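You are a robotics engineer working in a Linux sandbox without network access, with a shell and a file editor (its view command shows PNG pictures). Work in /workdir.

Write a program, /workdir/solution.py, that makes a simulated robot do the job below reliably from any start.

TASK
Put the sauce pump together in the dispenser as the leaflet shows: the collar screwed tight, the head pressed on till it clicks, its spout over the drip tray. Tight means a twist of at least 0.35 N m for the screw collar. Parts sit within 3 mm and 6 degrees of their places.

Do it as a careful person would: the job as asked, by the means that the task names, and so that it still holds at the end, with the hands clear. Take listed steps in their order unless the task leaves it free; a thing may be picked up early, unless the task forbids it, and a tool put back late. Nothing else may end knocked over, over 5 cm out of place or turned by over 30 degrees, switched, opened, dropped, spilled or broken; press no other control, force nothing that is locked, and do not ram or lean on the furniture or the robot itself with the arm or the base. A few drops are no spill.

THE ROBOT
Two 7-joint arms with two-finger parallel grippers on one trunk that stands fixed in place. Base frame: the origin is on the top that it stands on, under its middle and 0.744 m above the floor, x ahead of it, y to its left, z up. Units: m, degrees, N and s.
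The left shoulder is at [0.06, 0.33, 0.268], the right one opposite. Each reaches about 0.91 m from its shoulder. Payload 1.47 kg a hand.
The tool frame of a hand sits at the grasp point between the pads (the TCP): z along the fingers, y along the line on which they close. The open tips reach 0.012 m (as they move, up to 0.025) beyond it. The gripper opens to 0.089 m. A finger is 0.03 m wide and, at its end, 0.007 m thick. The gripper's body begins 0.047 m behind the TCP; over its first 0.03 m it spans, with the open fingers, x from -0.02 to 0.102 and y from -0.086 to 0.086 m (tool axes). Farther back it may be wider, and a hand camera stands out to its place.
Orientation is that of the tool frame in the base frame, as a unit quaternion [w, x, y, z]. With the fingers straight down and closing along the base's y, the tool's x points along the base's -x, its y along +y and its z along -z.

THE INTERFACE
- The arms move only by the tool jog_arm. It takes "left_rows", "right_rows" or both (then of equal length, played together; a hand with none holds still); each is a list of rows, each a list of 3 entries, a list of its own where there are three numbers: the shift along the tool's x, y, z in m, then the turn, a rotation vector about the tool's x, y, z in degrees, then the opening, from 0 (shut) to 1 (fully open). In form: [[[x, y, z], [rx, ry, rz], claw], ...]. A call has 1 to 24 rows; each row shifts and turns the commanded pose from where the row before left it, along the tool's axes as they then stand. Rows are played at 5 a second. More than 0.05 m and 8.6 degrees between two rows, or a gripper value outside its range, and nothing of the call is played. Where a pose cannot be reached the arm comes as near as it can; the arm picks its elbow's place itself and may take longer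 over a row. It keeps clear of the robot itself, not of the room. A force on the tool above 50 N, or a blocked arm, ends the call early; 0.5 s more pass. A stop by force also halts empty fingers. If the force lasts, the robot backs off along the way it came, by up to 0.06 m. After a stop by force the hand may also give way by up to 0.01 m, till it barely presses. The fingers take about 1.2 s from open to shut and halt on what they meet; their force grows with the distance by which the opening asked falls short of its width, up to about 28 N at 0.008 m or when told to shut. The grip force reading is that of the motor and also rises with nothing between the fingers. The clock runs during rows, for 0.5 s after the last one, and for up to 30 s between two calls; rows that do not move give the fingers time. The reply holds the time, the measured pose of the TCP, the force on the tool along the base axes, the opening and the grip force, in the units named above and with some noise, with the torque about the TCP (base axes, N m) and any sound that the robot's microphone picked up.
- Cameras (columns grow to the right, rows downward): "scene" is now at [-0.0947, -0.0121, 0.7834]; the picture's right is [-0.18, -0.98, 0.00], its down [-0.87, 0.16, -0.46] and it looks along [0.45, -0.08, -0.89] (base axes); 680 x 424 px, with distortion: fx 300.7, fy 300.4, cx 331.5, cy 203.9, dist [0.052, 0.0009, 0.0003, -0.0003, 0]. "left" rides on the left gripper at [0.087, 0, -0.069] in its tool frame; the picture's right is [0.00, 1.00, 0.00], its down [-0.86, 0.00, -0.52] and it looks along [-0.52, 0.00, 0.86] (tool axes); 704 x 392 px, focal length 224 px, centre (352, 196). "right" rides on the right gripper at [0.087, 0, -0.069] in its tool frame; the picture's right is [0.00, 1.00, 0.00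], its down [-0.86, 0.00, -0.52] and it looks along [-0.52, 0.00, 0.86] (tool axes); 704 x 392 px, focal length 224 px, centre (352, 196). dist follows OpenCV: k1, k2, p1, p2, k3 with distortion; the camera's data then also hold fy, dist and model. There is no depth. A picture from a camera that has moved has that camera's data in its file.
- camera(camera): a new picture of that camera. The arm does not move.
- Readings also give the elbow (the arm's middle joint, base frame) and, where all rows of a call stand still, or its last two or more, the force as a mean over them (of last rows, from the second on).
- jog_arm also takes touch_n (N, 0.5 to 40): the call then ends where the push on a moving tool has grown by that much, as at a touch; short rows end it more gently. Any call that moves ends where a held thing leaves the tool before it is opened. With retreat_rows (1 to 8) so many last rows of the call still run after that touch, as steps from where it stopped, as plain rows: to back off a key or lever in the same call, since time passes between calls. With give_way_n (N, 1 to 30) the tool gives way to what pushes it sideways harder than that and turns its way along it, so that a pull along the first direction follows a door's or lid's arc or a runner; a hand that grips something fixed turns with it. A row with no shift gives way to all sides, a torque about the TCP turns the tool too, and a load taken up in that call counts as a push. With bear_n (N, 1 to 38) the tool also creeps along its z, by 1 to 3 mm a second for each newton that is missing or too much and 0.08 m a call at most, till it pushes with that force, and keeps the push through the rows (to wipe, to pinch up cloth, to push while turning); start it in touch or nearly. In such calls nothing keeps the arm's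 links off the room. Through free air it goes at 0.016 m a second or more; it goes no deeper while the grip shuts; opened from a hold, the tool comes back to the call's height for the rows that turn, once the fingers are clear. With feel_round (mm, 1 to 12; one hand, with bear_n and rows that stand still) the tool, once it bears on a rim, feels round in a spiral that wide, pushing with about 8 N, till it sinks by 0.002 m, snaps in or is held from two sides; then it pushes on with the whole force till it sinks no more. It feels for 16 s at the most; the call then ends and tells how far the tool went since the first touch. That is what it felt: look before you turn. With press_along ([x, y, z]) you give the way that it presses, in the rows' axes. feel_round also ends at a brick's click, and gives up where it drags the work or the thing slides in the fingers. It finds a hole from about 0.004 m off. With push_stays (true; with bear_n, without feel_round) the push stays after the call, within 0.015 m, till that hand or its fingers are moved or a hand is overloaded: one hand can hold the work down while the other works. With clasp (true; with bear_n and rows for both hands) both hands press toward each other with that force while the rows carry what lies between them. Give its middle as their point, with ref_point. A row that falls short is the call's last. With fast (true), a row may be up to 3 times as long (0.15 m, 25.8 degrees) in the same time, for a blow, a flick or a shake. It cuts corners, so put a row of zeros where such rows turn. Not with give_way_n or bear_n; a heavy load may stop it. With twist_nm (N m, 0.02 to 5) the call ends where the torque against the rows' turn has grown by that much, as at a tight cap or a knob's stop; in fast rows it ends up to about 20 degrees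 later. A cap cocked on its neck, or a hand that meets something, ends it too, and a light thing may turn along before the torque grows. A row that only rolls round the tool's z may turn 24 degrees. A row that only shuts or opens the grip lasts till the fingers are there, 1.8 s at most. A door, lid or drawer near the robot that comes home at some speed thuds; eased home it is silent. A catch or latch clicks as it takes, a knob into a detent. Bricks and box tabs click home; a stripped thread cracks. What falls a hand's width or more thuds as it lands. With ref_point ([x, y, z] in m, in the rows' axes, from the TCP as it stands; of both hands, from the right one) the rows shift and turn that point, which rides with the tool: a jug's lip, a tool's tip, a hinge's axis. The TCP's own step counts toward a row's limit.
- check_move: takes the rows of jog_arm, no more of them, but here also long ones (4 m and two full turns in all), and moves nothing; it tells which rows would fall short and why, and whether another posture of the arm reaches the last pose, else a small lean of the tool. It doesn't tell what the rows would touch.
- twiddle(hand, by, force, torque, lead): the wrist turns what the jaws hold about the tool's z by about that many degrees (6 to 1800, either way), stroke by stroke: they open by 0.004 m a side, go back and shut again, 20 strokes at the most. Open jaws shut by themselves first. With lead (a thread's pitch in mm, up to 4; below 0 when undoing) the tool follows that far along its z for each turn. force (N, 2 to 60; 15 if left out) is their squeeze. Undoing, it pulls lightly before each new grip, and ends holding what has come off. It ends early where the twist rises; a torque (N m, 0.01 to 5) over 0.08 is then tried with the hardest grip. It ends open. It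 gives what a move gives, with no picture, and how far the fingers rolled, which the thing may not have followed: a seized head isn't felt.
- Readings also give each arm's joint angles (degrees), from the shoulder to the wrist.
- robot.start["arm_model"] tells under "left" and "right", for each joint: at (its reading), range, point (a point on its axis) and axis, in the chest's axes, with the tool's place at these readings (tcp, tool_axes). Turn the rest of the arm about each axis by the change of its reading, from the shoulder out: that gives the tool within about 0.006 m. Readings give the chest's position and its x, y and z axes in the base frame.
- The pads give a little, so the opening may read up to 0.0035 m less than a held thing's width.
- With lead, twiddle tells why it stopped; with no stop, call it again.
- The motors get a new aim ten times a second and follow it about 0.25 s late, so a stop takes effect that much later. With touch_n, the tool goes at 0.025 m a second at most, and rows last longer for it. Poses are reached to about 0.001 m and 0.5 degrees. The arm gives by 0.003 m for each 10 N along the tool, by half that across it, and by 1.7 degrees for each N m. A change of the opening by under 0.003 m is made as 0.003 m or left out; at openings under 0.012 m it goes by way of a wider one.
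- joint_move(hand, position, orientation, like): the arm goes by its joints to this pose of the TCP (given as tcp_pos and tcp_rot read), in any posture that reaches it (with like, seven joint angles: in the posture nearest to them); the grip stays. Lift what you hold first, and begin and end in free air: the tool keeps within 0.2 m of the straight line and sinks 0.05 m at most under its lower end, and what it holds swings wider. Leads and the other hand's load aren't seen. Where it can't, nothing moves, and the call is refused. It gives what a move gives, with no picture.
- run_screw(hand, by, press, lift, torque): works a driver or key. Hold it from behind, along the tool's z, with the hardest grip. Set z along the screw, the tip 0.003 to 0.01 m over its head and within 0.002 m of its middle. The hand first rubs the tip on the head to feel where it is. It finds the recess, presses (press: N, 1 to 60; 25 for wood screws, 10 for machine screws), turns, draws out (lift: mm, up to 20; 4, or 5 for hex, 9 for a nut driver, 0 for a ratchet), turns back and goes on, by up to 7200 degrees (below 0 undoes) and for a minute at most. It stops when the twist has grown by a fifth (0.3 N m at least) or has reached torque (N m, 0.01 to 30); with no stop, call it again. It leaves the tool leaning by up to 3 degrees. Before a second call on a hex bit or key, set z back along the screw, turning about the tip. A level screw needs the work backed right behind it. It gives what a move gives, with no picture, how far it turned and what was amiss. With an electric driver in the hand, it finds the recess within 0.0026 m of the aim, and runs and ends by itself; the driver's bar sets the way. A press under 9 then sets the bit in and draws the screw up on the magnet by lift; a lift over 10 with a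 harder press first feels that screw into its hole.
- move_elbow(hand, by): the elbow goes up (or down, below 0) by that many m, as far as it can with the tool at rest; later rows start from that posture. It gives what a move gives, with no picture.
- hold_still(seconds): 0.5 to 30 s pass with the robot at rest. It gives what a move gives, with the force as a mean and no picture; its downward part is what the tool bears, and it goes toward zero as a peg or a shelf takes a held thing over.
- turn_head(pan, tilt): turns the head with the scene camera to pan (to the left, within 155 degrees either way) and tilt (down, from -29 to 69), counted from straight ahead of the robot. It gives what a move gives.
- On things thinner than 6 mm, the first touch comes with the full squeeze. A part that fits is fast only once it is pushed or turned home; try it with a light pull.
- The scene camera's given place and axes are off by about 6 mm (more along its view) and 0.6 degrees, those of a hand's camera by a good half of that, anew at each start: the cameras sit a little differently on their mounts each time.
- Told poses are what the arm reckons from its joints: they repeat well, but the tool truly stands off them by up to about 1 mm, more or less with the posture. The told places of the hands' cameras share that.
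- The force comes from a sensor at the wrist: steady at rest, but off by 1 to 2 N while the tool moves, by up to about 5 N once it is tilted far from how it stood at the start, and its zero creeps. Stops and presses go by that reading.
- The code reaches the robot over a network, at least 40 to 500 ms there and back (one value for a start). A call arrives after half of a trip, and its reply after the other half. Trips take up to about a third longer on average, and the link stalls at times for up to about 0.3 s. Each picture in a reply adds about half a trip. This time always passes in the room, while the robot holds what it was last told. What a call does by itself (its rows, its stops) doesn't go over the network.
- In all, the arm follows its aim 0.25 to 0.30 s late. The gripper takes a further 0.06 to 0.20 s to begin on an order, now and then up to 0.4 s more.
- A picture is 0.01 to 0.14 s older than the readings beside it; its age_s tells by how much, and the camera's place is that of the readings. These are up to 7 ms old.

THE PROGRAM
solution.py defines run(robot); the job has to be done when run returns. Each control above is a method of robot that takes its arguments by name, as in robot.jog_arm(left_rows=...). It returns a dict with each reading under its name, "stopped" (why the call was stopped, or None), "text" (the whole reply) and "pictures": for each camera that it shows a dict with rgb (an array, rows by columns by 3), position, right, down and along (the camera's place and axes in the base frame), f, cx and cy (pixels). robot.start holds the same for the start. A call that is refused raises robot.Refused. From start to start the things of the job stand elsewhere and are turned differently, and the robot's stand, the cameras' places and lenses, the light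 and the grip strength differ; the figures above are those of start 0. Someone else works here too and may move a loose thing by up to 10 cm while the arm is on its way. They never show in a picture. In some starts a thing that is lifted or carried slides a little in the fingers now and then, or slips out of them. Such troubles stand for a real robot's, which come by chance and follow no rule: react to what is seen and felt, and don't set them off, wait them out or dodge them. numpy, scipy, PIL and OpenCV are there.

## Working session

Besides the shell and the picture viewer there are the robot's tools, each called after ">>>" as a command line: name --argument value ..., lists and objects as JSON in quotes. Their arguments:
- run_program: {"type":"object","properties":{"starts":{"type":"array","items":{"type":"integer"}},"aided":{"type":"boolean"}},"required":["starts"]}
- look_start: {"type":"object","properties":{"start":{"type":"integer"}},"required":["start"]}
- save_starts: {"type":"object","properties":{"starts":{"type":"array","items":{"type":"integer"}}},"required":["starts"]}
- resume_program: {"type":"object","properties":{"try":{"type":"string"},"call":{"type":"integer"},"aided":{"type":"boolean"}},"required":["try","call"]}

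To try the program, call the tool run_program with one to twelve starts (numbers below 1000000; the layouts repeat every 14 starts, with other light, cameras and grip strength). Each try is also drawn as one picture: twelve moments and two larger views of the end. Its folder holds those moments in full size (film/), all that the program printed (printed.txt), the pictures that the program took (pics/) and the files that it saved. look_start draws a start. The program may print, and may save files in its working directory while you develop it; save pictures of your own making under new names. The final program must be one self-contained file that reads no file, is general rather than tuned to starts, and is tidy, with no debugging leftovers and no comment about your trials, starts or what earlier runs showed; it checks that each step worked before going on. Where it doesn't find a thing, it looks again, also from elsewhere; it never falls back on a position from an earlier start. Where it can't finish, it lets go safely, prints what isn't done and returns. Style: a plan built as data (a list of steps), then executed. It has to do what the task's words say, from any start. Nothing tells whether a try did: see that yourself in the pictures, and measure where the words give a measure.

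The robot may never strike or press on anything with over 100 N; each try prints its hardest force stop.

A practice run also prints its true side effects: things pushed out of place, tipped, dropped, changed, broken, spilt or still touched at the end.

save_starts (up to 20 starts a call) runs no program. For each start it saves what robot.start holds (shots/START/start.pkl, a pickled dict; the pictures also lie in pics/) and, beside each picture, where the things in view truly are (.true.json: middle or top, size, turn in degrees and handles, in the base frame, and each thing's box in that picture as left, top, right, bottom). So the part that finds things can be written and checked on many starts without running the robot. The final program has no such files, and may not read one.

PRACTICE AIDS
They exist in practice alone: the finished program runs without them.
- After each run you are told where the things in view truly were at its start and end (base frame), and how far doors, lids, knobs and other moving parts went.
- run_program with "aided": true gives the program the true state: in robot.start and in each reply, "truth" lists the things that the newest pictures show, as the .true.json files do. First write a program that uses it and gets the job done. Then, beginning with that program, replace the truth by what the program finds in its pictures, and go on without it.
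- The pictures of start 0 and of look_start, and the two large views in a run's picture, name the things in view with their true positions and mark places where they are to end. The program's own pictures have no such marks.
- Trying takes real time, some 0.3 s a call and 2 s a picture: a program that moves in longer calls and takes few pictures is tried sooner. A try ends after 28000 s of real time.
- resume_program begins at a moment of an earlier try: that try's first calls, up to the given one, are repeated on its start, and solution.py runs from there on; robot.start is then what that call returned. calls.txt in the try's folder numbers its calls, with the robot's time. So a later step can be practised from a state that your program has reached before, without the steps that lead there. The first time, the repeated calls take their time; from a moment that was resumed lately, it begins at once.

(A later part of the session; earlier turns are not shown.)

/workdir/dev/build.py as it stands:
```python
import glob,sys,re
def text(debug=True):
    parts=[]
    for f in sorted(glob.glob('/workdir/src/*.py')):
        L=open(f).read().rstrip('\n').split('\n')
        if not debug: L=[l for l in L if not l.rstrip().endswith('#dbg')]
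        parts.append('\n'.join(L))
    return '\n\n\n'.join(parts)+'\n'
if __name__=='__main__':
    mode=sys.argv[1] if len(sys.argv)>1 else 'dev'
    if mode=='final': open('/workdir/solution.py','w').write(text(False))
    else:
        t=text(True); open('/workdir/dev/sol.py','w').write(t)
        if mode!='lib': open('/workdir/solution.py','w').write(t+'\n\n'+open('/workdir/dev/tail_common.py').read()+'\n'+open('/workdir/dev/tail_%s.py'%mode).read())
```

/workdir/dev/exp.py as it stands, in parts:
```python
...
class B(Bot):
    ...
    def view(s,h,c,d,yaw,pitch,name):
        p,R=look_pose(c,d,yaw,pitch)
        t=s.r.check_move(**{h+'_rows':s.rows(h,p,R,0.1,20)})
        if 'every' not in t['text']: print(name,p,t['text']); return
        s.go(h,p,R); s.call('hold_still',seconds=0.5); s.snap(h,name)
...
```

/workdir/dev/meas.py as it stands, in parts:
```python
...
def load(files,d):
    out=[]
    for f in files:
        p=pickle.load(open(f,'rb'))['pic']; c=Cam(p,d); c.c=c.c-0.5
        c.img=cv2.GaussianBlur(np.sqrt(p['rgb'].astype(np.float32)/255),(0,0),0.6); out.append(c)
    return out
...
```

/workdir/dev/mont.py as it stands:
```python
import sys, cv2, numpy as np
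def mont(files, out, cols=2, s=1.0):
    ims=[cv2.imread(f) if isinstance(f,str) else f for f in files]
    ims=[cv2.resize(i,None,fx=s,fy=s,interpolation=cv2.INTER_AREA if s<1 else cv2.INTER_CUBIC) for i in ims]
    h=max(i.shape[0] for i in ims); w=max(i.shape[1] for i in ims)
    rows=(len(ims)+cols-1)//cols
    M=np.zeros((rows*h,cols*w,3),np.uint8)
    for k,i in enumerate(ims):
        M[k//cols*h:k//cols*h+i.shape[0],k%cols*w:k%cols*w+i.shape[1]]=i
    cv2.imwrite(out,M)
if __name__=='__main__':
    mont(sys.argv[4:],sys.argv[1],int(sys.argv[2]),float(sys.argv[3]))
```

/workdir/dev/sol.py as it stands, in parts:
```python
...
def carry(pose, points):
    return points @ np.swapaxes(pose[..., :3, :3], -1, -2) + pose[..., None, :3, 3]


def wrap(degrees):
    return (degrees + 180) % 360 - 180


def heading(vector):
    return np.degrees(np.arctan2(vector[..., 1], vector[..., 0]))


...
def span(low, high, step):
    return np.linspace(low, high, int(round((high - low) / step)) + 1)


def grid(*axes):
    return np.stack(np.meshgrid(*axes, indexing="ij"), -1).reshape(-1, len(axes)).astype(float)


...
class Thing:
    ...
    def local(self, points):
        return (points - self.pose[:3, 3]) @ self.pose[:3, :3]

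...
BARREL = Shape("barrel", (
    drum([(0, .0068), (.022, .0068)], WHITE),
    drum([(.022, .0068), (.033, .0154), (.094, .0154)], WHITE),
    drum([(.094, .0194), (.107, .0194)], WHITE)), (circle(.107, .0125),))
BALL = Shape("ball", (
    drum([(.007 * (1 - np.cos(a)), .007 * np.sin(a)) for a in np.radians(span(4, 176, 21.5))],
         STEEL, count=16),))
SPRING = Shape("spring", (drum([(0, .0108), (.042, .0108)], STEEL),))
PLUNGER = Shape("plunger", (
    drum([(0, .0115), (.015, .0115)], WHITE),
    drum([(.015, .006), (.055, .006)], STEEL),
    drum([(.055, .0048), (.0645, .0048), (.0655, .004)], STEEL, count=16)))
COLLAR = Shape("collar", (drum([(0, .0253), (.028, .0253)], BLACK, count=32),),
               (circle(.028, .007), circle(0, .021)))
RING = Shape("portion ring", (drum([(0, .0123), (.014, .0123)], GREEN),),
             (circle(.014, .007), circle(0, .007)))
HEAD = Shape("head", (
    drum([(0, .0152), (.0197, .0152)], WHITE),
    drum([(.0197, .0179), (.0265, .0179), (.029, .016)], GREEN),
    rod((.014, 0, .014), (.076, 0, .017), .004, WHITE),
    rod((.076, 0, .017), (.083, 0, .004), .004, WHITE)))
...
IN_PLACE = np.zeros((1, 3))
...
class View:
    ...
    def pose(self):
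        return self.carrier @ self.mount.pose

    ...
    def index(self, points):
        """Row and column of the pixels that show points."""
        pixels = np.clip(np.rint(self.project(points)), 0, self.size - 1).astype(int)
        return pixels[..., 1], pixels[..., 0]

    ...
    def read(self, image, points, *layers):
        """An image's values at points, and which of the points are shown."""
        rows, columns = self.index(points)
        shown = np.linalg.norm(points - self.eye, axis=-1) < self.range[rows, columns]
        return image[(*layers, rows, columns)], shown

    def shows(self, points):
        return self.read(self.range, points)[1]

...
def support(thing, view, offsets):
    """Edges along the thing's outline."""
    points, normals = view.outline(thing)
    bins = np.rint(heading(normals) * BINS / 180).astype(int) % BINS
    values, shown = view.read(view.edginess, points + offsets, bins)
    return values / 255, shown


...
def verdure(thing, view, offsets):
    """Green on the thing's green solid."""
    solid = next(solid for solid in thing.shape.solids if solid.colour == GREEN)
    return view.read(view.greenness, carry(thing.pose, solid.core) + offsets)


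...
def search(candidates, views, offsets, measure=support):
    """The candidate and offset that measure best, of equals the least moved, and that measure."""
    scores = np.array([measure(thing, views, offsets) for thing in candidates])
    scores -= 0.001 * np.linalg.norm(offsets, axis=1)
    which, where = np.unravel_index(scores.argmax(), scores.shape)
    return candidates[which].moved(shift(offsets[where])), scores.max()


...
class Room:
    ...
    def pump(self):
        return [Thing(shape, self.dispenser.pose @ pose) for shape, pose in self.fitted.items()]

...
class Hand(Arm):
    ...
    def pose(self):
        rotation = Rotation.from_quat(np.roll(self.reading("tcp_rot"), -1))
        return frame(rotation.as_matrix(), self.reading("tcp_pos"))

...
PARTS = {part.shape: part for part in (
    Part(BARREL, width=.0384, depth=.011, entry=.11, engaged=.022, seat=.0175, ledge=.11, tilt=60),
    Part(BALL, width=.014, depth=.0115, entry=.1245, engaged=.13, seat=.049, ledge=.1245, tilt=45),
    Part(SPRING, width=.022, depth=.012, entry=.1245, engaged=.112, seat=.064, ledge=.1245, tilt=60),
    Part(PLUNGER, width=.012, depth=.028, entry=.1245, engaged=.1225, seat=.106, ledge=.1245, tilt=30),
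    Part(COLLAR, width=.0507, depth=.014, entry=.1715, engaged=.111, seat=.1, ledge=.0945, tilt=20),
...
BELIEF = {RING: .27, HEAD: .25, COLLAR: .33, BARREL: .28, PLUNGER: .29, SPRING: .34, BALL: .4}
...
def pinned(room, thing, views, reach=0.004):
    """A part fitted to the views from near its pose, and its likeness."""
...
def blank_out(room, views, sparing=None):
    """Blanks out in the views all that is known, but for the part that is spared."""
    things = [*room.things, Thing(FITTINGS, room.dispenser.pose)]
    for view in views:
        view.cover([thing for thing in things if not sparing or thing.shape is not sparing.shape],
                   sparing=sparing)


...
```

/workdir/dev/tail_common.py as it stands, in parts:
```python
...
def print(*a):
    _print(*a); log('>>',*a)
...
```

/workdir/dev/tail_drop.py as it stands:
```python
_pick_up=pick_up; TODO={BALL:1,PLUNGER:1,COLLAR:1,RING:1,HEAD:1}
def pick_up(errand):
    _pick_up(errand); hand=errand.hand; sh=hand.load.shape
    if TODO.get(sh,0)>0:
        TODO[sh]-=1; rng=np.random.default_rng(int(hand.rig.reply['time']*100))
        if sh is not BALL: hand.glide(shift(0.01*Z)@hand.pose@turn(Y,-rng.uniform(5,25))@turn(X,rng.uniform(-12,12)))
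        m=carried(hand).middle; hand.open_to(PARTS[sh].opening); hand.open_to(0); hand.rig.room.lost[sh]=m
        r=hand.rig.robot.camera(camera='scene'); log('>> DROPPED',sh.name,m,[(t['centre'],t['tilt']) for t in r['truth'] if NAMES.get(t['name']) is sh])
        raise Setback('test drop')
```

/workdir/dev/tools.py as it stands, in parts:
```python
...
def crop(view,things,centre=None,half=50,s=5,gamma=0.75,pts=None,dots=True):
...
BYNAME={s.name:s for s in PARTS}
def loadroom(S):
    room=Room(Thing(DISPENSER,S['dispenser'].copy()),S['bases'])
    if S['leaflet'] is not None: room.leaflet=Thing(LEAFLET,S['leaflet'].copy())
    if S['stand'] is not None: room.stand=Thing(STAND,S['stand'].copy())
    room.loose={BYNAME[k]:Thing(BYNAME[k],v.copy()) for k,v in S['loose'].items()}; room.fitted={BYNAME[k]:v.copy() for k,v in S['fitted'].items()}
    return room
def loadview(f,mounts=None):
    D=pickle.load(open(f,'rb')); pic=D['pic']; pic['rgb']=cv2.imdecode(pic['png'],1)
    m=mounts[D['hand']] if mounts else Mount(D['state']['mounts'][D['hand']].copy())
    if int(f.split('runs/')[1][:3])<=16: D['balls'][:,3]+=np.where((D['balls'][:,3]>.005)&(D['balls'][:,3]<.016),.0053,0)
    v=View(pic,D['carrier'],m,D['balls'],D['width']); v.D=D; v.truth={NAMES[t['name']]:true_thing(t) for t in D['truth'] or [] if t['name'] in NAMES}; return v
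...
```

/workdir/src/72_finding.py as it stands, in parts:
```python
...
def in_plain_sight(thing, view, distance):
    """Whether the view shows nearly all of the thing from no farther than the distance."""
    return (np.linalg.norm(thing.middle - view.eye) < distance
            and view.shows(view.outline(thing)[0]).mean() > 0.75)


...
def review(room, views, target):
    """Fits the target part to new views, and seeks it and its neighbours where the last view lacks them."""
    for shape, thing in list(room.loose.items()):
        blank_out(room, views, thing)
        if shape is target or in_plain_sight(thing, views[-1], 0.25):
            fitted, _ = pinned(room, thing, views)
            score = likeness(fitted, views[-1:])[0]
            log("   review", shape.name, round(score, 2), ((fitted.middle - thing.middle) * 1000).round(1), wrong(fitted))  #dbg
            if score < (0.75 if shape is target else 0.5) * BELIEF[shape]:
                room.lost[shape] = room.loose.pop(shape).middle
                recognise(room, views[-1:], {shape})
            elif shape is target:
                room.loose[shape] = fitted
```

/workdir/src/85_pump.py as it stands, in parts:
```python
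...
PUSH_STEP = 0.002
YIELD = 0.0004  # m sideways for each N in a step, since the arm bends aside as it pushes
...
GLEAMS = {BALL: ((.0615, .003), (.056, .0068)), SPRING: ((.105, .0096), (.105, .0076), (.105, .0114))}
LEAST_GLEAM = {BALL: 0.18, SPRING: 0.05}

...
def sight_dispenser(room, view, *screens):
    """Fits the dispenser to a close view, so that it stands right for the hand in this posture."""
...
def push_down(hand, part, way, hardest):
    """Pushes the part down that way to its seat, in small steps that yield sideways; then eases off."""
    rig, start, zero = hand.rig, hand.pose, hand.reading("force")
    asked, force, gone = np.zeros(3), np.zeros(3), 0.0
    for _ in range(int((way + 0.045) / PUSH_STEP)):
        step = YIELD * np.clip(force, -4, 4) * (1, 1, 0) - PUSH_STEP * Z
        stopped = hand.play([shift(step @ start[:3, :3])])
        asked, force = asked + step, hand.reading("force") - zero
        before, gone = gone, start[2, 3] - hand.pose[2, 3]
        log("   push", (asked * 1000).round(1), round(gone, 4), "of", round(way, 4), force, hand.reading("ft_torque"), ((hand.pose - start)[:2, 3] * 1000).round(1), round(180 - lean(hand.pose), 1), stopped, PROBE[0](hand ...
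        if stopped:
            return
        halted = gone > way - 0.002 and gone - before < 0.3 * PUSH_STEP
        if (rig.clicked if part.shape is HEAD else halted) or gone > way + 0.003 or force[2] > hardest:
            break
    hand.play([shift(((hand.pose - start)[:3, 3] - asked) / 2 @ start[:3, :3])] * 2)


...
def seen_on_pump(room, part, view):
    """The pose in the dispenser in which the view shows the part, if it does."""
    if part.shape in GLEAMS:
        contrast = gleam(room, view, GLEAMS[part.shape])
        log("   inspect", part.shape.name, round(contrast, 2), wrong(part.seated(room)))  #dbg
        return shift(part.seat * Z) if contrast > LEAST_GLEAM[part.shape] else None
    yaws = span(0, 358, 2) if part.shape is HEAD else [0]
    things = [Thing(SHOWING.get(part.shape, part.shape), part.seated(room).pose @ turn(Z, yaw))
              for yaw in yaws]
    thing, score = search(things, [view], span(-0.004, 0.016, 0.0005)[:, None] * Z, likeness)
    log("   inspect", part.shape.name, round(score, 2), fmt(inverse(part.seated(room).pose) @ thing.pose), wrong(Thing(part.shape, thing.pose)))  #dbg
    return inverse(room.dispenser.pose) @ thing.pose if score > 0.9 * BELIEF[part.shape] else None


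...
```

View /workdir/v/a.png

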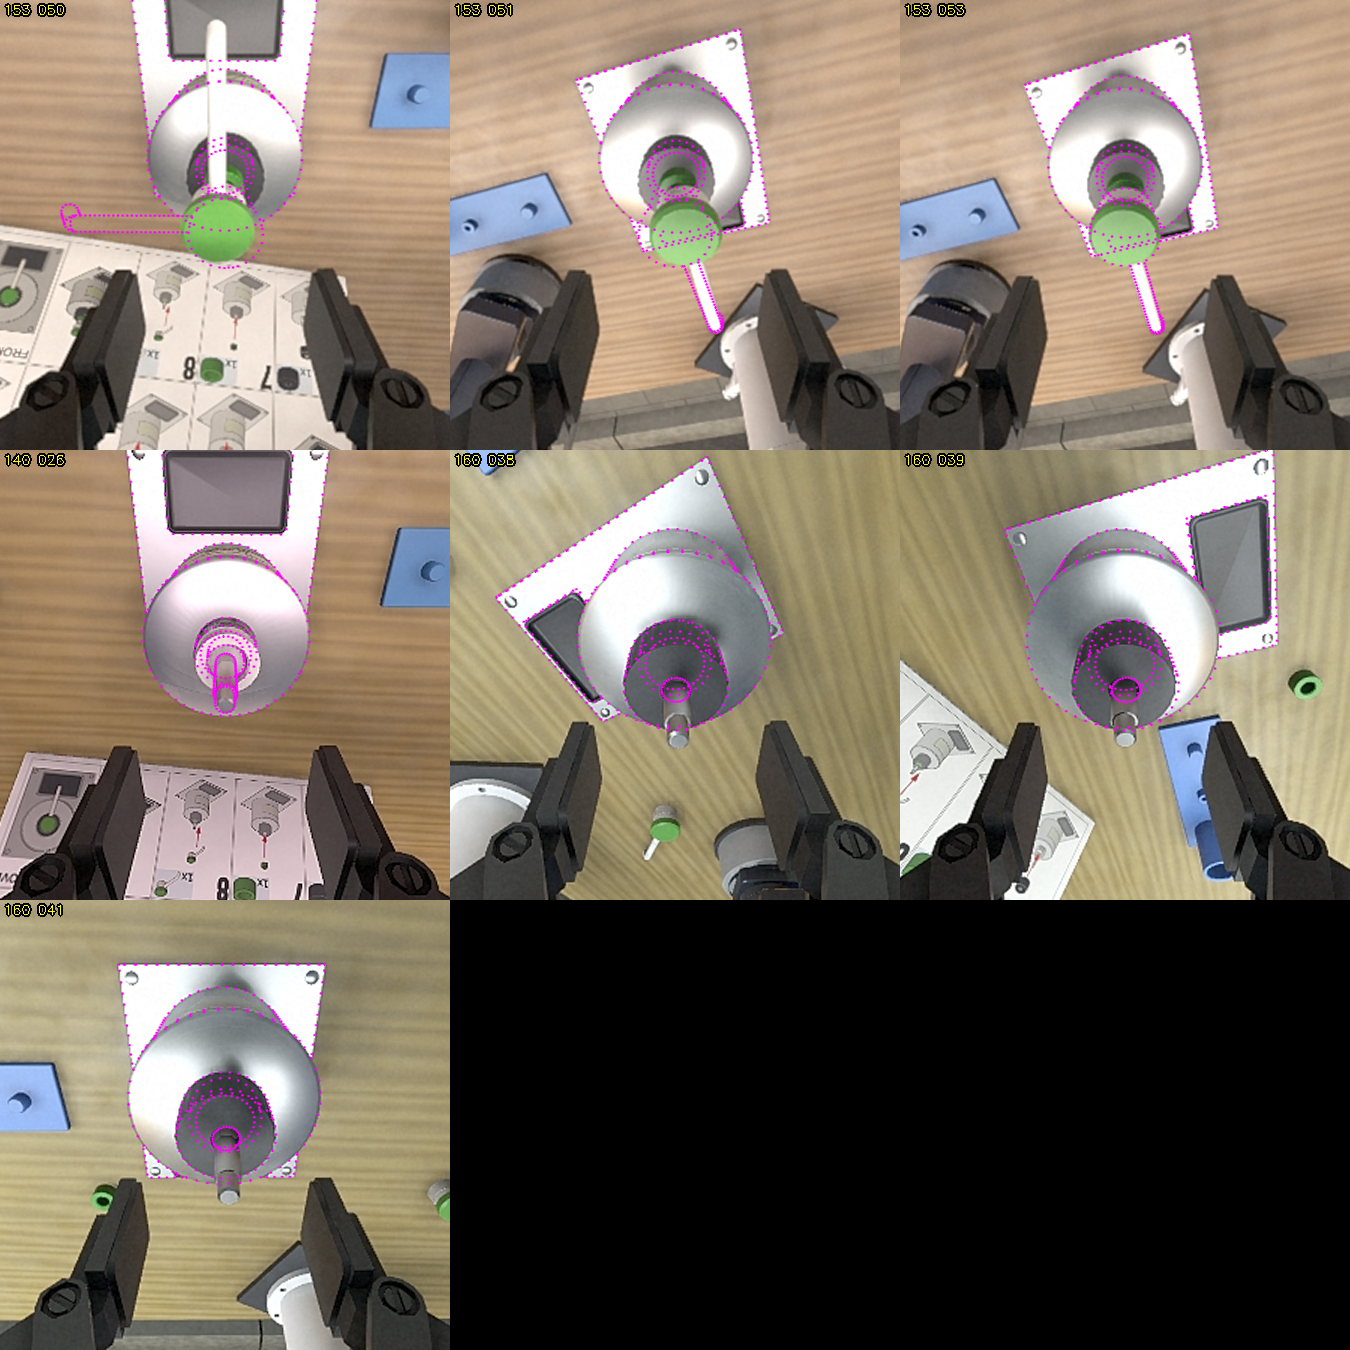

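```bash
cd /workdir && sed -n '/errand head/,$p' runs/029_start153/log.txt | grep -E "errand|review|in hand|lowered|inspect|push|dispenser" | cut -c1-150 | head -24
```

```text
errand head left True 1.5 tilt 0 lean 0 [ 62.  58.  -0.  46.  -0.  77. -11.] [ 64.  -1.  -0. 117.  -0.  64. -75.]
   review head 0.53 [ 0.2  0.1 -0.9] ('err', [0.2, 0.8, -2.1], 'lean 0.0/0', 'yaw 0')
   review head 0.54 [-0.2  0.3 -0.1] ('err', [0.1, 1.1, -2.2], 'lean 0.0/0', 'yaw 0')
   in hand ('err', [-1.2, -0.1, 2.2], 'lean 0.2/0', 'yaw 1') 0.0358
   dispenser [ 0.8 -1.1  0.3] [0.4311]
   lowered to 0.166 of 0.158 0.174
   push [ 0.  0. -2.] -0.0004 of 0.006 [ 0.1 -0.1  3.7] [ 0.01 -0.03  0.  ] [ 0.6 -0.9] 0.1 None 
   push [ 0. -0. -4.] -0.0003 of 0.006 [0.1 0.2 7.5] [ 0.09  0.   -0.01] [ 0.8 -1.3] 0.1 None 
   push [ 0.1  0.  -6. ] -0.0002 of 0.006 [ 0.6 -0.4  9.8] [ 0.04  0.03 -0.01] [ 1.  -1.4] 0.3 None 
   push [ 0.3 -0.1 -8. ] 0.0004 of 0.006 [-0.3  0.9 13.2] [ 0.06  0.02 -0.01] [ 1.4 -2.1] 0.4 None 
   push [  0.2   0.2 -10. ] 0.0007 of 0.006 [ 0.3  1.2 14.5] [ 0.05 -0.01 -0.01] [ 1.4 -2.3] 0.5 None 
   push [  0.3   0.7 -12. ] 0.0008 of 0.006 [-0.7  1.2 17.2] [ 0.04  0.01 -0.01] [ 1.4 -2.6] 0.6 None 
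   push [  0.    1.2 -14. ] 0.0013 of 0.006 [-0.5  1.4 19.9] [ 0.09  0.04 -0.01] [ 1.7 -3.1] 0.7 None 
   push [ -0.2   1.8 -16. ] 0.0018 of 0.006 [-0.5  1.1 21.2] [ 0.    0.04 -0.01] [ 1.7 -2.7] 0.9 None 
   push [ -0.4   2.2 -18. ] 0.0023 of 0.006 [-0.7  1.9 23.7] [ 0.02  0.04 -0.01] [ 1.8 -2.9] 1.1 None 
   dispenser [-0.6 -0.  -0.1] [0.4118]
   inspect head 0.23 ([0.0, -0.0, 8.5], [0.0, -0.0, 88.0]) ('err', [46.6, 0.3, 2.5], 'lean 0.0/1', 'yaw 88')
   dispenser [-1.1  0.7 -0.4] [0.3772]
   inspect head 0.33 ([0.0, -0.0, 5.5], [0.0, 0.0, 4.0]) ('err', [-0.6, 3.2, -0.9], 'lean 0.0/1', 'yaw 4')
   dispenser [-0.1  0.3  0. ] [0.417]
   push [ 0.  0. -2.] 0.0025 of 0.0101 [ 0.1 -0.1 -0.2] [ 0.   -0.01 -0.01] [-0.4 -0.2] 0.3 None 
   push [ 0. -0. -4.] 0.0043 of 0.0101 [ 0.3 -0.3  0.9] [ 0.03 -0.01 -0.01] [-0.9  0. ] 0.5 None 
   push [ 0.2 -0.2 -6. ] 0.0043 of 0.0101 [-0.2  0.2  3.3] [0.06 0.01 0.  ] [-0.5 -0.5] 0.5 None 
   push [ 0.1 -0.1 -8. ] 0.0042 of 0.0101 [-0.5  0.9  6.1] [0.01 0.01 0.  ] [ 0.  -1.1] 0.6 None 
```

```bash
cd /workdir && python - <<'E'
p='src/85_pump.py'; s=open(p).read()
s=s.replace("""    thing, score = search(things, [view], span(-0.004, 0.016, 0.0005)[:, None] * Z, likeness)
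""","""    play = 0.005 if part.shape is HEAD else 0.001
    offsets = grid(span(-play, play, 0.001), span(-0.004, 0.016, 0.0005)) @ [view.pose[:3, 0], Z]
    thing, score = search(things, [view], offsets, likeness)
""")
s=s.replace("""        step = YIELD * np.clip(force, -4, 4) * (1, 1, 0) - PUSH_STEP * Z
""","""        drift = (hand.pose - start)[:3, 3]
        step = (YIELD * np.clip(force, -4, 4) - drift / 3) * (1, 1, 0) - PUSH_STEP * Z
""")
open(p,'w').write(s)
E
grep -B3 "review head 0.07" runs/030_start152/log.txt | cut -c1-120; grep -B3 "review head 0.2[48]" runs/029_start153/log.txt runs/024_start148/log.txt | grep picture;  grep -B3 "review spring 0.28" runs/024_start148/log.txt | grep picture
cat > dev/t46.py <<'E'
# inspect scores: present, and absent (the check view of the step before)
from tools import *
from multiprocessing import Pool
cv2.setNumThreads(1)
ORDER=[BARREL,BALL,SPRING,PLUNGER,COLLAR,RING,HEAD]
def job(f):
    D=pickle.load(open(f,'rb')); out=[]
    if not D['tag'].startswith('check'): return out
    sh=BYNAME[D['tag'][6:]]; room=loadroom(D['state'])
    if sh in GLEAMS or np.hypot(*room.dispenser.local(D['carrier'][:3,3])[:2])>.01 or abs(D['width']-.06)>.003: return out
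    v=loadview(f); sight_dispenser(room,v); S=[]
    sol.log=lambda *a:S.append(a[2])
    p=seen_on_pump(room,PARTS[sh],v); e=np.nan; y=0
    if p is not None and sh in v.truth: t=Thing(sh,room.dispenser.pose@p); e=(t.middle-v.truth[sh].middle)[2]*1000; y=wrap(heading(t.pose[:3,0])-heading(v.truth[sh].pose[:3,0])) if sh is HEAD else 0
    out.append((sh.name,'present',S[-1],e,y,f))
    nx={BARREL:PLUNGER,PLUNGER:COLLAR,COLLAR:RING,RING:HEAD}.get(sh)
    if nx: seen_on_pump(room,PARTS[nx],v); out.append((nx.name,'absent',S[-1],0,0,f))
    sol.log=lambda *a:None
    return out
if __name__=='__main__':
    R=sum(Pool(2).map(job,[f for f in glob.glob('runs/0*/v???.pkl') if int(f[5:8])>=23]),[]); K={}
    for r in R: K.setdefault(r[:2],[]).append(r[2:5])
    for k,x in sorted(K.items()):
        x=np.array(x,float); s=np.sort(x[:,0]); print(*k,round(.9*BELIEF[BYNAME[k[0]]],2),len(x),*((s[:5],'dz',np.nanquantile(x[:,1],[0,.1,.5,.9,1]).round(1),'yaw',np.quantile(x[:,2],[0,.1,.9,1]).round(1)) if k[1]=='present' else (s[-5:],)))
E
OMP_NUM_THREADS=1 python dev/t46.py
```

```text
   glide [24.4  0.3 67.9] off [ 0.2 -0.  -0.1] [ 0.2 -0.  -0. ] F [-0.2  0.7 -0.7] q [-45.   2.  -3. 144.  -1.  54.  -2.
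   picture 52 right pick collar t=582 cpu=150
   review portion ring 0.48 [-0.8  0.8 -0.9] ('err', [-0.4, 1.8, -1.8], 'lean 0.0/0', '')
   review head 0.07 [-2.1 -0.8 -0.7] ('err', [-1.8, -1.6, -2.0], 'lean 0.0/0', 'yaw -1')
runs/029_start153/log.txt-   picture 32 left pick collar t=275 cpu=65
runs/024_start148/log.txt-   picture 36 right pick portion ring t=454 cpu=68
   picture 20 right pick spring t=216 cpu=59
barrel present 0.25 30 [0.49 0.49 0.49 0.49 0.49] dz [-2.9 -2.4 -1.3 -0.1  1.1] yaw [0. 0. 0. 0.]
collar absent 0.3 25 [0.23 0.24 0.24 0.26 0.29]
collar present 0.3 52 [0.36 0.37 0.37 0.38 0.38] dz [-3.1 -2.2 -1.2 -0.1  1. ] yaw [0. 0. 0. 0.]
head absent 0.23 22 [0.01 0.01 0.03 0.06 0.06]
head present 0.23 41 [0.39 0.42 0.43 0.43 0.43] dz [-6.6 -2.7 -0.7  2.3  3.6] yaw [-1.4 -0.8  0.8  0.9]
plunger absent 0.26 30 [0.11 0.11 0.12 0.12 0.12]
plunger present 0.26 25 [0.31 0.32 0.32 0.33 0.34] dz [-4.5 -3.4 -2.4 -0.6  0.6] yaw [0. 0. 0. 0.]
portion ring absent 0.24 52 [0.01 0.01 0.01 0.02 0.02]
portion ring present 0.24 22 [0.37 0.39 0.4  0.4  0.41] dz [-3.1 -2.1 -1.3 -0.2  1.3] yaw [0. 0. 0. 0.]
```

```bash
cd /workdir && python - <<'E'
p='src/85_pump.py'; s=open(p).read()
s=s.replace("LEAST_GLEAM = {BALL: 0.18, SPRING: 0.05}","""# The least gleam or likeness at which a part counts as seen on the pump.
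LEAST_SIGN = {BARREL: .36, BALL: .18, SPRING: .05, PLUNGER: .22, COLLAR: .325, RING: .2, HEAD: .27}""")
s=s.replace("LEAST_GLEAM[part.shape]","LEAST_SIGN[part.shape]").replace("0.9 * BELIEF[part.shape]","LEAST_SIGN[part.shape]")
open(p,'w').write(s)
import sys; sys.path.insert(0,'dev')
from tools import *
ims=[]
for f,sh in (('030_start152/v052',HEAD),('029_start153/v032',HEAD),('024_start148/v036',HEAD)):
    v=loadview('runs/%s.pkl'%f); room=loadroom(v.D['state']); t=room.loose[sh]; blank_out(room,[v],t); t,s=pinned(room,t,[v])
    print(s,support(t,[v],IN_PLACE,.6),verdure(t,[v]),np.median(v.rgb[v.index(carry(t.pose,HEAD.solids[1].core))],0),np.median(v.rgb[v.index(carry(t.pose,HEAD.solids[2].core))],0))
    ims.append(crop(v,[t],half=110,s=2,gamma=1))
mont(ims,'v/a.png',3)
E
```

```text
0.1640217284971564 [0.3246] [0.2526] [70.5 63.  40. ] [173.5 155.  147. ]
0.23768179300408407 [0.2985] [0.3981] [ 80. 142.  54.] [117.5  91.5  66.5]
0.28240879919693235 [0.4009] [0.3523] [ 59. 113.  46.] [ 95.5 120.5  84.5]
```

View /workdir/v/a.png

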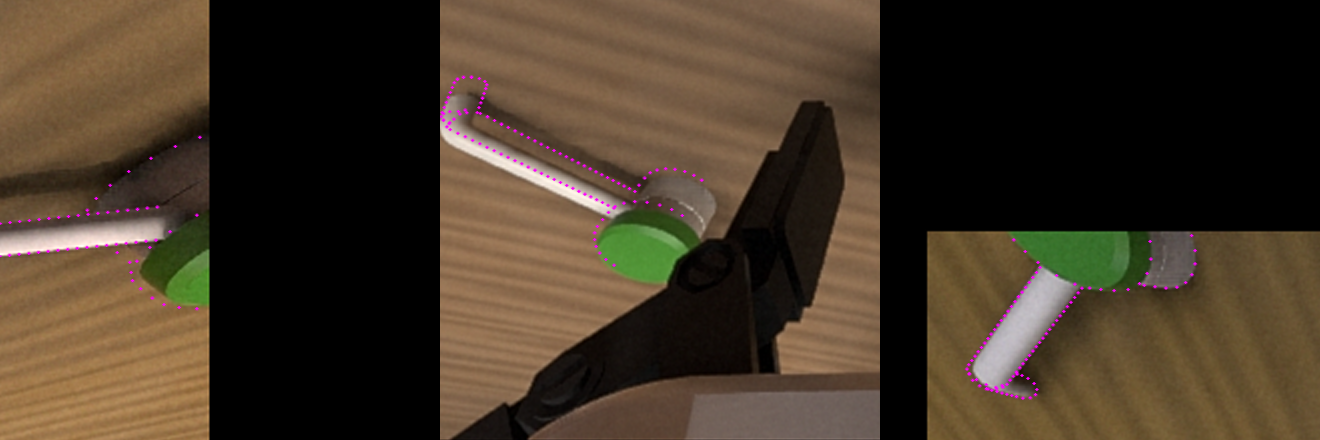

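```bash
cd /workdir && python - <<'E'
p='src/72_finding.py'; s=open(p).read()
s=s.replace("""        if shape is target or in_plain_sight(thing, views[-1], 0.25):
""","""        near = np.linalg.norm(thing.middle - views[-1].eye) < 0.25
        if shape is target or (near and views[-1].shows(thing.corners).mean() > 0.85):
""")
open(p,'w').write(s)
E
sed -i 's/TODO={BALL:1,PLUNGER:1,COLLAR:1,RING:1,HEAD:1}/TODO={COLLAR:1,RING:1,HEAD:2}/; s/if TODO.get(sh,0)>0:/if TODO.get(sh,0)>0 and lean(errand.thing.pose)<45:/' dev/tail_drop.py; python dev/build.py drop && python -c "import solution"
```

```text
(no output)
```

>>> run_program --starts '[169,171,173,152,154]' --aided true

```text
start 169: the program ran to its end; ended at 866 s after 519 calls; force stops 0; side effects: none; picture: runs/033_start169/film.png
truly, at the start (base frame, m): pump barrel middle [0.322, -0.002, 0.045], turned 49.0 degrees; valve ball middle [0.063, 0.141, -0.001], turned 152.0 degrees; pump spring middle [0.155, -0.144, 0.013], turned -136.0 degrees; pump plunger middle [0.439, -0.334, 0.024], turned -117.0 degrees; portion ring middle [0.517, -0.478, -0.001], turned -9.0 degrees; screw collar middle [0.332, -0.342, 0.006], turned -148.0 degrees; pump head middle [0.566, -0.292, 0.006], turned -7.0 degrees; sauce pump leaflet middle [0.637, -0.068, 0.124], turned -55.0 degrees; drying stand middle [0.174, 0.015, 0.023], turned -58.0 degrees
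truly, at the end (base frame, m): portion ring middle [0.333, -0.175, 0.13], turned -83.0 degrees; screw collar middle [0.333, -0.175, 0.109], turned 41.0 degrees; pump head middle [0.303, -0.193, 0.168], turned -59.0 degrees; sauce pump leaflet middle [0.637, -0.068, 0.124], turned -55.0 degrees; drying stand middle [0.174, 0.015, 0.023], turned -58.0 degrees
Trying to set the collar on the neck: test drop.
Trying to slide the portion ring onto the stem: test drop.
Trying to press the head on till it clicks: test drop.
Trying to press the head on till it clicks: test drop.
Trying to press the head on till it clicks: there is no free way for the left arm.
Trying to press the head on till it clicks: the head has slipped out of the fingers.
The pump is put together.

start 171: the program ran to its end; ended at 832 s after 504 calls; force stops 0; side effects: none; picture: runs/033_start171/film.png
truly, at the start (base frame, m): pump barrel middle [0.252, -0.211, 0.044], turned -60.0 degrees; pump spring middle [0.551, -0.18, 0.011], turned 118.0 degrees; pump plunger middle [0.47, -0.092, 0.023], turned -166.0 degrees; portion ring middle [0.419, -0.477, -0.003], turned -17.0 degrees; screw collar middle [0.327, -0.387, 0.004], turned 115.0 degrees; pump head middle [0.652, -0.255, 0.005], turned 124.0 degrees; sauce pump leaflet middle [0.545, 0.081, 0.123], turned -41.0 degrees
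truly, at the end (base frame, m): pump barrel middle [0.407, -0.206, 0.064], turned -36.0 degrees; valve ball middle [0.407, -0.206, 0.048], turned -71.0 degrees; portion ring middle [0.408, -0.206, 0.128], turned 19.0 degrees; screw collar middle [0.407, -0.206, 0.107], turned 122.0 degrees; pump head middle [0.387, -0.234, 0.167], turned -36.0 degrees
Parking the left arm: there is no free way for the left arm.
Parking the left arm: there is no free way for the left arm.
Parking the left arm: there is no free way for the left arm.
Parking the left arm: there is no free way for the left arm.
Parking the left arm: there is no free way for the left arm.
Parking the left arm: there is no free way for the left arm.
Parking the left arm: there is no free way for the left arm.
Parking the left arm: there is no free way for the left arm.
Parking the left arm: there is no free way for the left arm.
Parking the left arm: there is no free way for the left arm.
Parking the left arm: there is no free way for the left arm.
Parking the left arm: there is no free way for the left arm.
Trying to set the collar on the neck: test drop.
Trying to slide the portion ring onto the stem: test drop.
Trying to press the head on till it clicks: test drop.
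Trying to press the head on till it clicks: test drop.
The pump is put together.

start 173: the program crashed; ended at 693 s after 434 calls; force stops 0; side effects: none; picture: runs/033_start173/film.png
truly, at the start (base frame, m): pump barrel middle [0.77, 0.054, 0.049], turned -138.0 degrees; pump spring middle [0.657, 0.1, 0.017], turned 137.0 degrees; pump plunger middle [0.317, 0.311, 0.028], turned 123.0 degrees; portion ring middle [0.371, 0.109, 0.003], turned 8.0 degrees; screw collar middle [0.429, 0.353, 0.01], turned -113.0 degrees; pump head middle [0.229, 0.135, 0.01], turned -35.0 degrees; sauce pump leaflet middle [0.505, -0.102, 0.128], turned -171.0 degrees
truly, at the end (base frame, m): portion ring middle [0.518, 0.131, 0.133], turned -34.0 degrees; screw collar middle [0.519, 0.131, 0.112], turned 56.0 degrees; pump head middle [0.51, 0.165, 0.173], turned -166.0 degrees; sauce pump leaflet middle [0.505, -0.102, 0.128], turned -171.0 degrees; drying stand middle [0.749, 0.222, 0.027], turned -167.0 degrees
Parking the left arm: the left arm was stopped on its way: refused: it found no way there; nothing moved.
Trying to set the collar on the neck: test drop.
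Trying to slide the portion ring onto the stem: test drop.
Trying to press the head on till it clicks: test drop.
Trying to press the head on till it clicks: test drop.
Traceback (most recent call last):
  File "solution.py", line 2270, in run
    if not carry_out(rig, step):
           ~~~~~~~~~^^^^^^^^^^^
  File "solution.py", line 2257, in carry_out
    step.action(rig, *step.arguments)
    ~~~~~~~~~~~^^^^^^^^^^^^^^^^^^^^^^
  File "solution.py", line 2200, in stand_clear
    hand.visit(away[np.argmin(sweep(away, hand.posture) + 100 * hand.misgiving(away))])
                    ~~~~~~~~~^^^^^^^^^^^^^^^^^^^^^^^^^^^^^^^^^^^^^^^^^^^^^^^^^^^^^^^^
ValueError: attempt to get argmin of an empty sequence

start 152: the program ran to its end; ended at 784 s after 474 calls; force stops 0; side effects: none; picture: runs/033_start152/film.png
truly, at the start (base frame, m): pump barrel middle [0.09, -0.003, 0.048], turned -29.0 degrees; valve ball middle [0.236, -0.017, 0.001], turned -74.0 degrees; pump spring middle [-0.002, -0.201, 0.015], turned 68.0 degrees; pump plunger middle [0.047, -0.559, 0.027], turned -129.0 degrees; portion ring middle [0.233, -0.474, 0.001], turned 162.0 degrees; screw collar middle [0.259, -0.56, 0.008], turned -141.0 degrees; pump head middle [0.186, -0.68, 0.009], turned 143.0 degrees; sauce pump leaflet middle [0.393, -0.275, 0.127], turned -92.0 degrees; drying stand middle [0.172, -0.02, 0.025], turned -93.0 degrees
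truly, at the end (base frame, m): pump plunger middle [0.195, -0.266, 0.136], turned -4.0 degrees; portion ring middle [0.195, -0.266, 0.132], turned 91.0 degrees; screw collar middle [0.195, -0.266, 0.111], turned 106.0 degrees; pump head middle [0.16, -0.265, 0.171], turned -93.0 degrees; sauce pump leaflet middle [0.393, -0.275, 0.127], turned -92.0 degrees; drying stand middle [0.172, -0.02, 0.025], turned -93.0 degrees
Trying to set the collar on the neck: test drop.
Trying to slide the portion ring onto the stem: test drop.
Trying to press the head on till it clicks: test drop.
The pump is put together.

start 154: the program ran to its end; ended at 609 s after 448 calls; force stops 0; side effects: none; picture: runs/033_start154/film.png
truly, at the start (base frame, m): pump barrel middle [0.212, 0.294, 0.049], turned 155.0 degrees; valve ball middle [0.214, -0.119, 0.01], turned 26.0 degrees; pump spring middle [0.304, -0.215, 0.017], turned -61.0 degrees; pump plunger middle [0.199, -0.37, 0.028], turned -49.0 degrees; portion ring middle [0.243, -0.406, 0.003], turned 4.0 degrees; screw collar middle [0.441, -0.43, 0.01], turned 79.0 degrees; pump head middle [0.349, -0.343, 0.01], turned 7.0 degrees; sauce pump leaflet middle [0.6, -0.043, 0.128], turned -82.0 degrees; drying stand middle [0.213, 0.149, 0.027], turned -75.0 degrees
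truly, at the end (base frame, m): portion ring middle [0.308, -0.079, 0.133], turned 55.0 degrees; screw collar middle [0.308, -0.079, 0.112], turned -56.0 degrees; pump head middle [0.274, -0.088, 0.172], turned -75.0 degrees; sauce pump leaflet middle [0.6, -0.043, 0.128], turned -82.0 degrees; drying stand middle [0.213, 0.149, 0.027], turned -75.0 degrees
Trying to drop the ball into the barrel: the ball has slipped out of the fingers.
Trying to set the collar on the neck: test drop.
Trying to slide the portion ring onto the stem: test drop.
Trying to press the head on till it clicks: test drop.
Trying to press the head on till it clicks: test drop.
The pump is put together.
```

```bash
cd /workdir && wc -l src/*.py && cat src/90_plan.py
```

```text
    21 src/00_head.py
   190 src/10_geometry.py
    72 src/20_shapes.py
   325 src/30_vision.py
   157 src/40_body.py
   108 src/50_room.py
   293 src/60_motion.py
   265 src/70_errands.py
   158 src/72_finding.py
    98 src/75_survey.py
    93 src/80_handling.py
   293 src/85_pump.py
   178 src/90_plan.py
  2251 total
# ---------------------------------------------------------------- the steps

ATTEMPTS = 10
GLANCES = (0, -30, 30, -60, 60)
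CLEARANCE = 0.1


def find_furniture(rig):
    """Finds the dispenser, the leaflet and the stand, turning the head and raising the hands if need be."""
    pan, tilt = rig.robot.start["head pan, tilt"]
    for glance in GLANCES:
        if glance:
            rig.call("turn_head", pan=float(np.clip(pan + glance, -150, 150)), tilt=tilt)
            for hand in rig.hands:
                hand.rise(float(np.clip(0.5 - hand.pose[2, 3], 0, 0.05)))
        view = rig.overview()
        dispenser, score = find_dispenser(view)
        if score > 0.34:
            room = Room(dispenser, [hand.base for hand in rig.hands])
            room.leaflet, leaflet_score = find_leaflet(room, view)
            room.stand, stand_score = find_stand(room, view)
            log("furniture", score, leaflet_score, stand_score)  #dbg
            if min(leaflet_score, stand_score) > FURNITURE_BELIEF:
                rig.room = room
                return plan_lookouts(rig)
    raise Setback("the dispenser, the leaflet and the stand do not all show")


def calibrate_cameras(rig):
    room = rig.room
    TAG[0] = "survey"  #dbg
    room.views = [view for hand in rig.hands for view in calibrate(hand)]
    if support(room.dispenser, room.views)[0] < 0.35:
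        raise Setback("the hand cameras do not agree on the dispenser")
    leaflet, leaflet_score = refit(room.leaflet, room.views, pallor)
    stand, stand_score = refit(room.stand, room.views)
    log("furniture", leaflet_score, stand_score)  #dbg
    room.leaflet = leaflet if leaflet_score > FURNITURE_BELIEF else room.leaflet
    room.stand = stand if stand_score > FURNITURE_BELIEF else room.stand


def find_parts(rig):
    """Looks for all parts; any that do not show now are looked for again when their turn comes."""
    room = rig.room
    try:
        survey(rig, set(PARTS) - set(room.loose), room.dispenser.middle, 0.3, room.views)
    except Setback as setback:
        print(f"So far, {setback}.")
    for t in room.loose.values(): log("found", t.shape.name, wrong(t))  #dbg


def fit(rig, part):
    """Puts the part on the pump, unless it is there already, and sees that it is."""
    room, shape = rig.room, part.shape
    lost_here = shape in room.lost and np.hypot(*room.dispenser.local(room.lost[shape])[:2]) < 0.03
    if shape not in room.loose and (shape in room.fitted or lost_here):
        inspect(rig, part)
    if shape not in room.fitted:
        put_in(rig, part)
        inspect(rig, part)
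    if shape not in room.fitted:
        raise Setback(f"the {shape.name} does not show on the pump")


def seat(rig, part):
    """Fits the part, and presses it down if it stands too high."""
    room, shape = rig.room, part.shape
    fit(rig, part)
    if shape is not RING and proud(room, part) > LEEWAY:
        press_home(rig, part)
    if shape not in room.fitted or proud(room, part) > LEEWAY:
        raise Setback(f"the {shape.name} is not home")


def snap_on(rig, part):
    """Fits the part, and presses it down if it has not clicked yet."""
    room, shape = rig.room, part.shape
    fit(rig, part)
    if not rig.clicked:
        press_home(rig, part)
    if shape not in room.fitted or not (rig.clicked or proud(room, part) <= LEEWAY):
        raise Setback(f"the {shape.name} has not clicked home")


def point_spout(rig):
    room = rig.room
    for _ in range(3):
        if HEAD not in room.fitted:
            snap_on(rig, PARTS[HEAD])
        if abs(heading(room.fitted[HEAD][:3, 0])) < 3.5:
            return
        aim_spout(rig)
        inspect(rig, PARTS[HEAD])
    raise Setback("the spout is not over the drip tray")


def stand_clear(rig):
    """Takes any hand that is near the pump to the nearest lookout well away from it."""
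    top = carry(rig.room.dispenser.pose, 0.19 * Z[None])
    for hand in rig.hands:
        hand.back_off()
        if np.linalg.norm(hand.pose[:3, 3] - top) < CLEARANCE + 0.025:
            away = hand.lookouts[np.linalg.norm(hand.tool(hand.lookouts)[:, :3, 3] - top, axis=1) > 0.2]
            hand.visit(away[np.argmin(sweep(away, hand.posture) + 100 * hand.misgiving(away))])


def recover(rig):
    """After a setback, puts what is held back where it came from and lifts the hands."""
    for hand in rig.hands:
        try:
            if hand.load:
                hand.travel(hand.errand.departure)
                set_down(hand, hand.errand.thing.pose)
            hand.back_off()
        except Setback as setback:
            print(f"Putting it back: {setback}.")
        if hand.load:
            put_down_here(hand)


def put_down_here(hand):
    """Lowers the held part straight down till it rests on something, and lets go of it there."""
    room, thing = hand.rig.room, carried(hand)
    try:
        bring(hand, shift((room.top - thing.corners[:, 2].min()) * Z) @ thing.pose, 0.005, touch_n=TOUCH)
        room.lost[thing.shape] = carried(hand).middle
        let_go(hand)
    except Setback as setback:
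        print(f"Putting it down: {setback}.")


@dataclass(frozen=True)
class Step:
    """A piece of the job.  Its action checks its own result and raises Setback if that is wanting."""
    text: str
    action: callable
    arguments: tuple = ()


PLAN = [
    Step("find the dispenser", find_furniture),
    Step("calibrate the hand cameras", calibrate_cameras),
    Step("find the parts", find_parts),
    Step("put the barrel into the dispenser's neck", seat, (PARTS[BARREL],)),
    Step("drop the ball into the barrel", fit, (PARTS[BALL],)),
    Step("put the spring into the barrel", fit, (PARTS[SPRING],)),
    Step("push the plunger into the barrel", seat, (PARTS[PLUNGER],)),
    Step("set the collar on the neck", fit, (PARTS[COLLAR],)),
    Step("screw the collar tight", tighten, (PARTS[COLLAR],)),
    Step("slide the portion ring onto the stem", seat, (PARTS[RING],)),
    Step("press the head on till it clicks", snap_on, (PARTS[HEAD],)),
    Step("point the spout over the drip tray", point_spout),
    Step("take the hands clear", stand_clear),
]


def carry_out(rig, step):
    """Tries a step till it has worked; tells whether it has."""
    for _ in range(ATTEMPTS):
        try:
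            step.action(rig, *step.arguments)
            return True
        except Setback as setback:
            print(f"Trying to {step.text}: {setback}.")
            if rig.room:
                recover(rig)
    return False


def run(robot):
    keep_start(robot)  #dbg
    rig = Rig(robot)
    for number, step in enumerate(PLAN):
        if not carry_out(rig, step):
            print("Not done: " + "; ".join(left.text for left in PLAN[number:]) + ".")
            return
        log("DONE", step.text, "t=%.0f" % rig.reply["time"]); keep_state(rig, number)  #dbg
    print("The pump is put together.")
```

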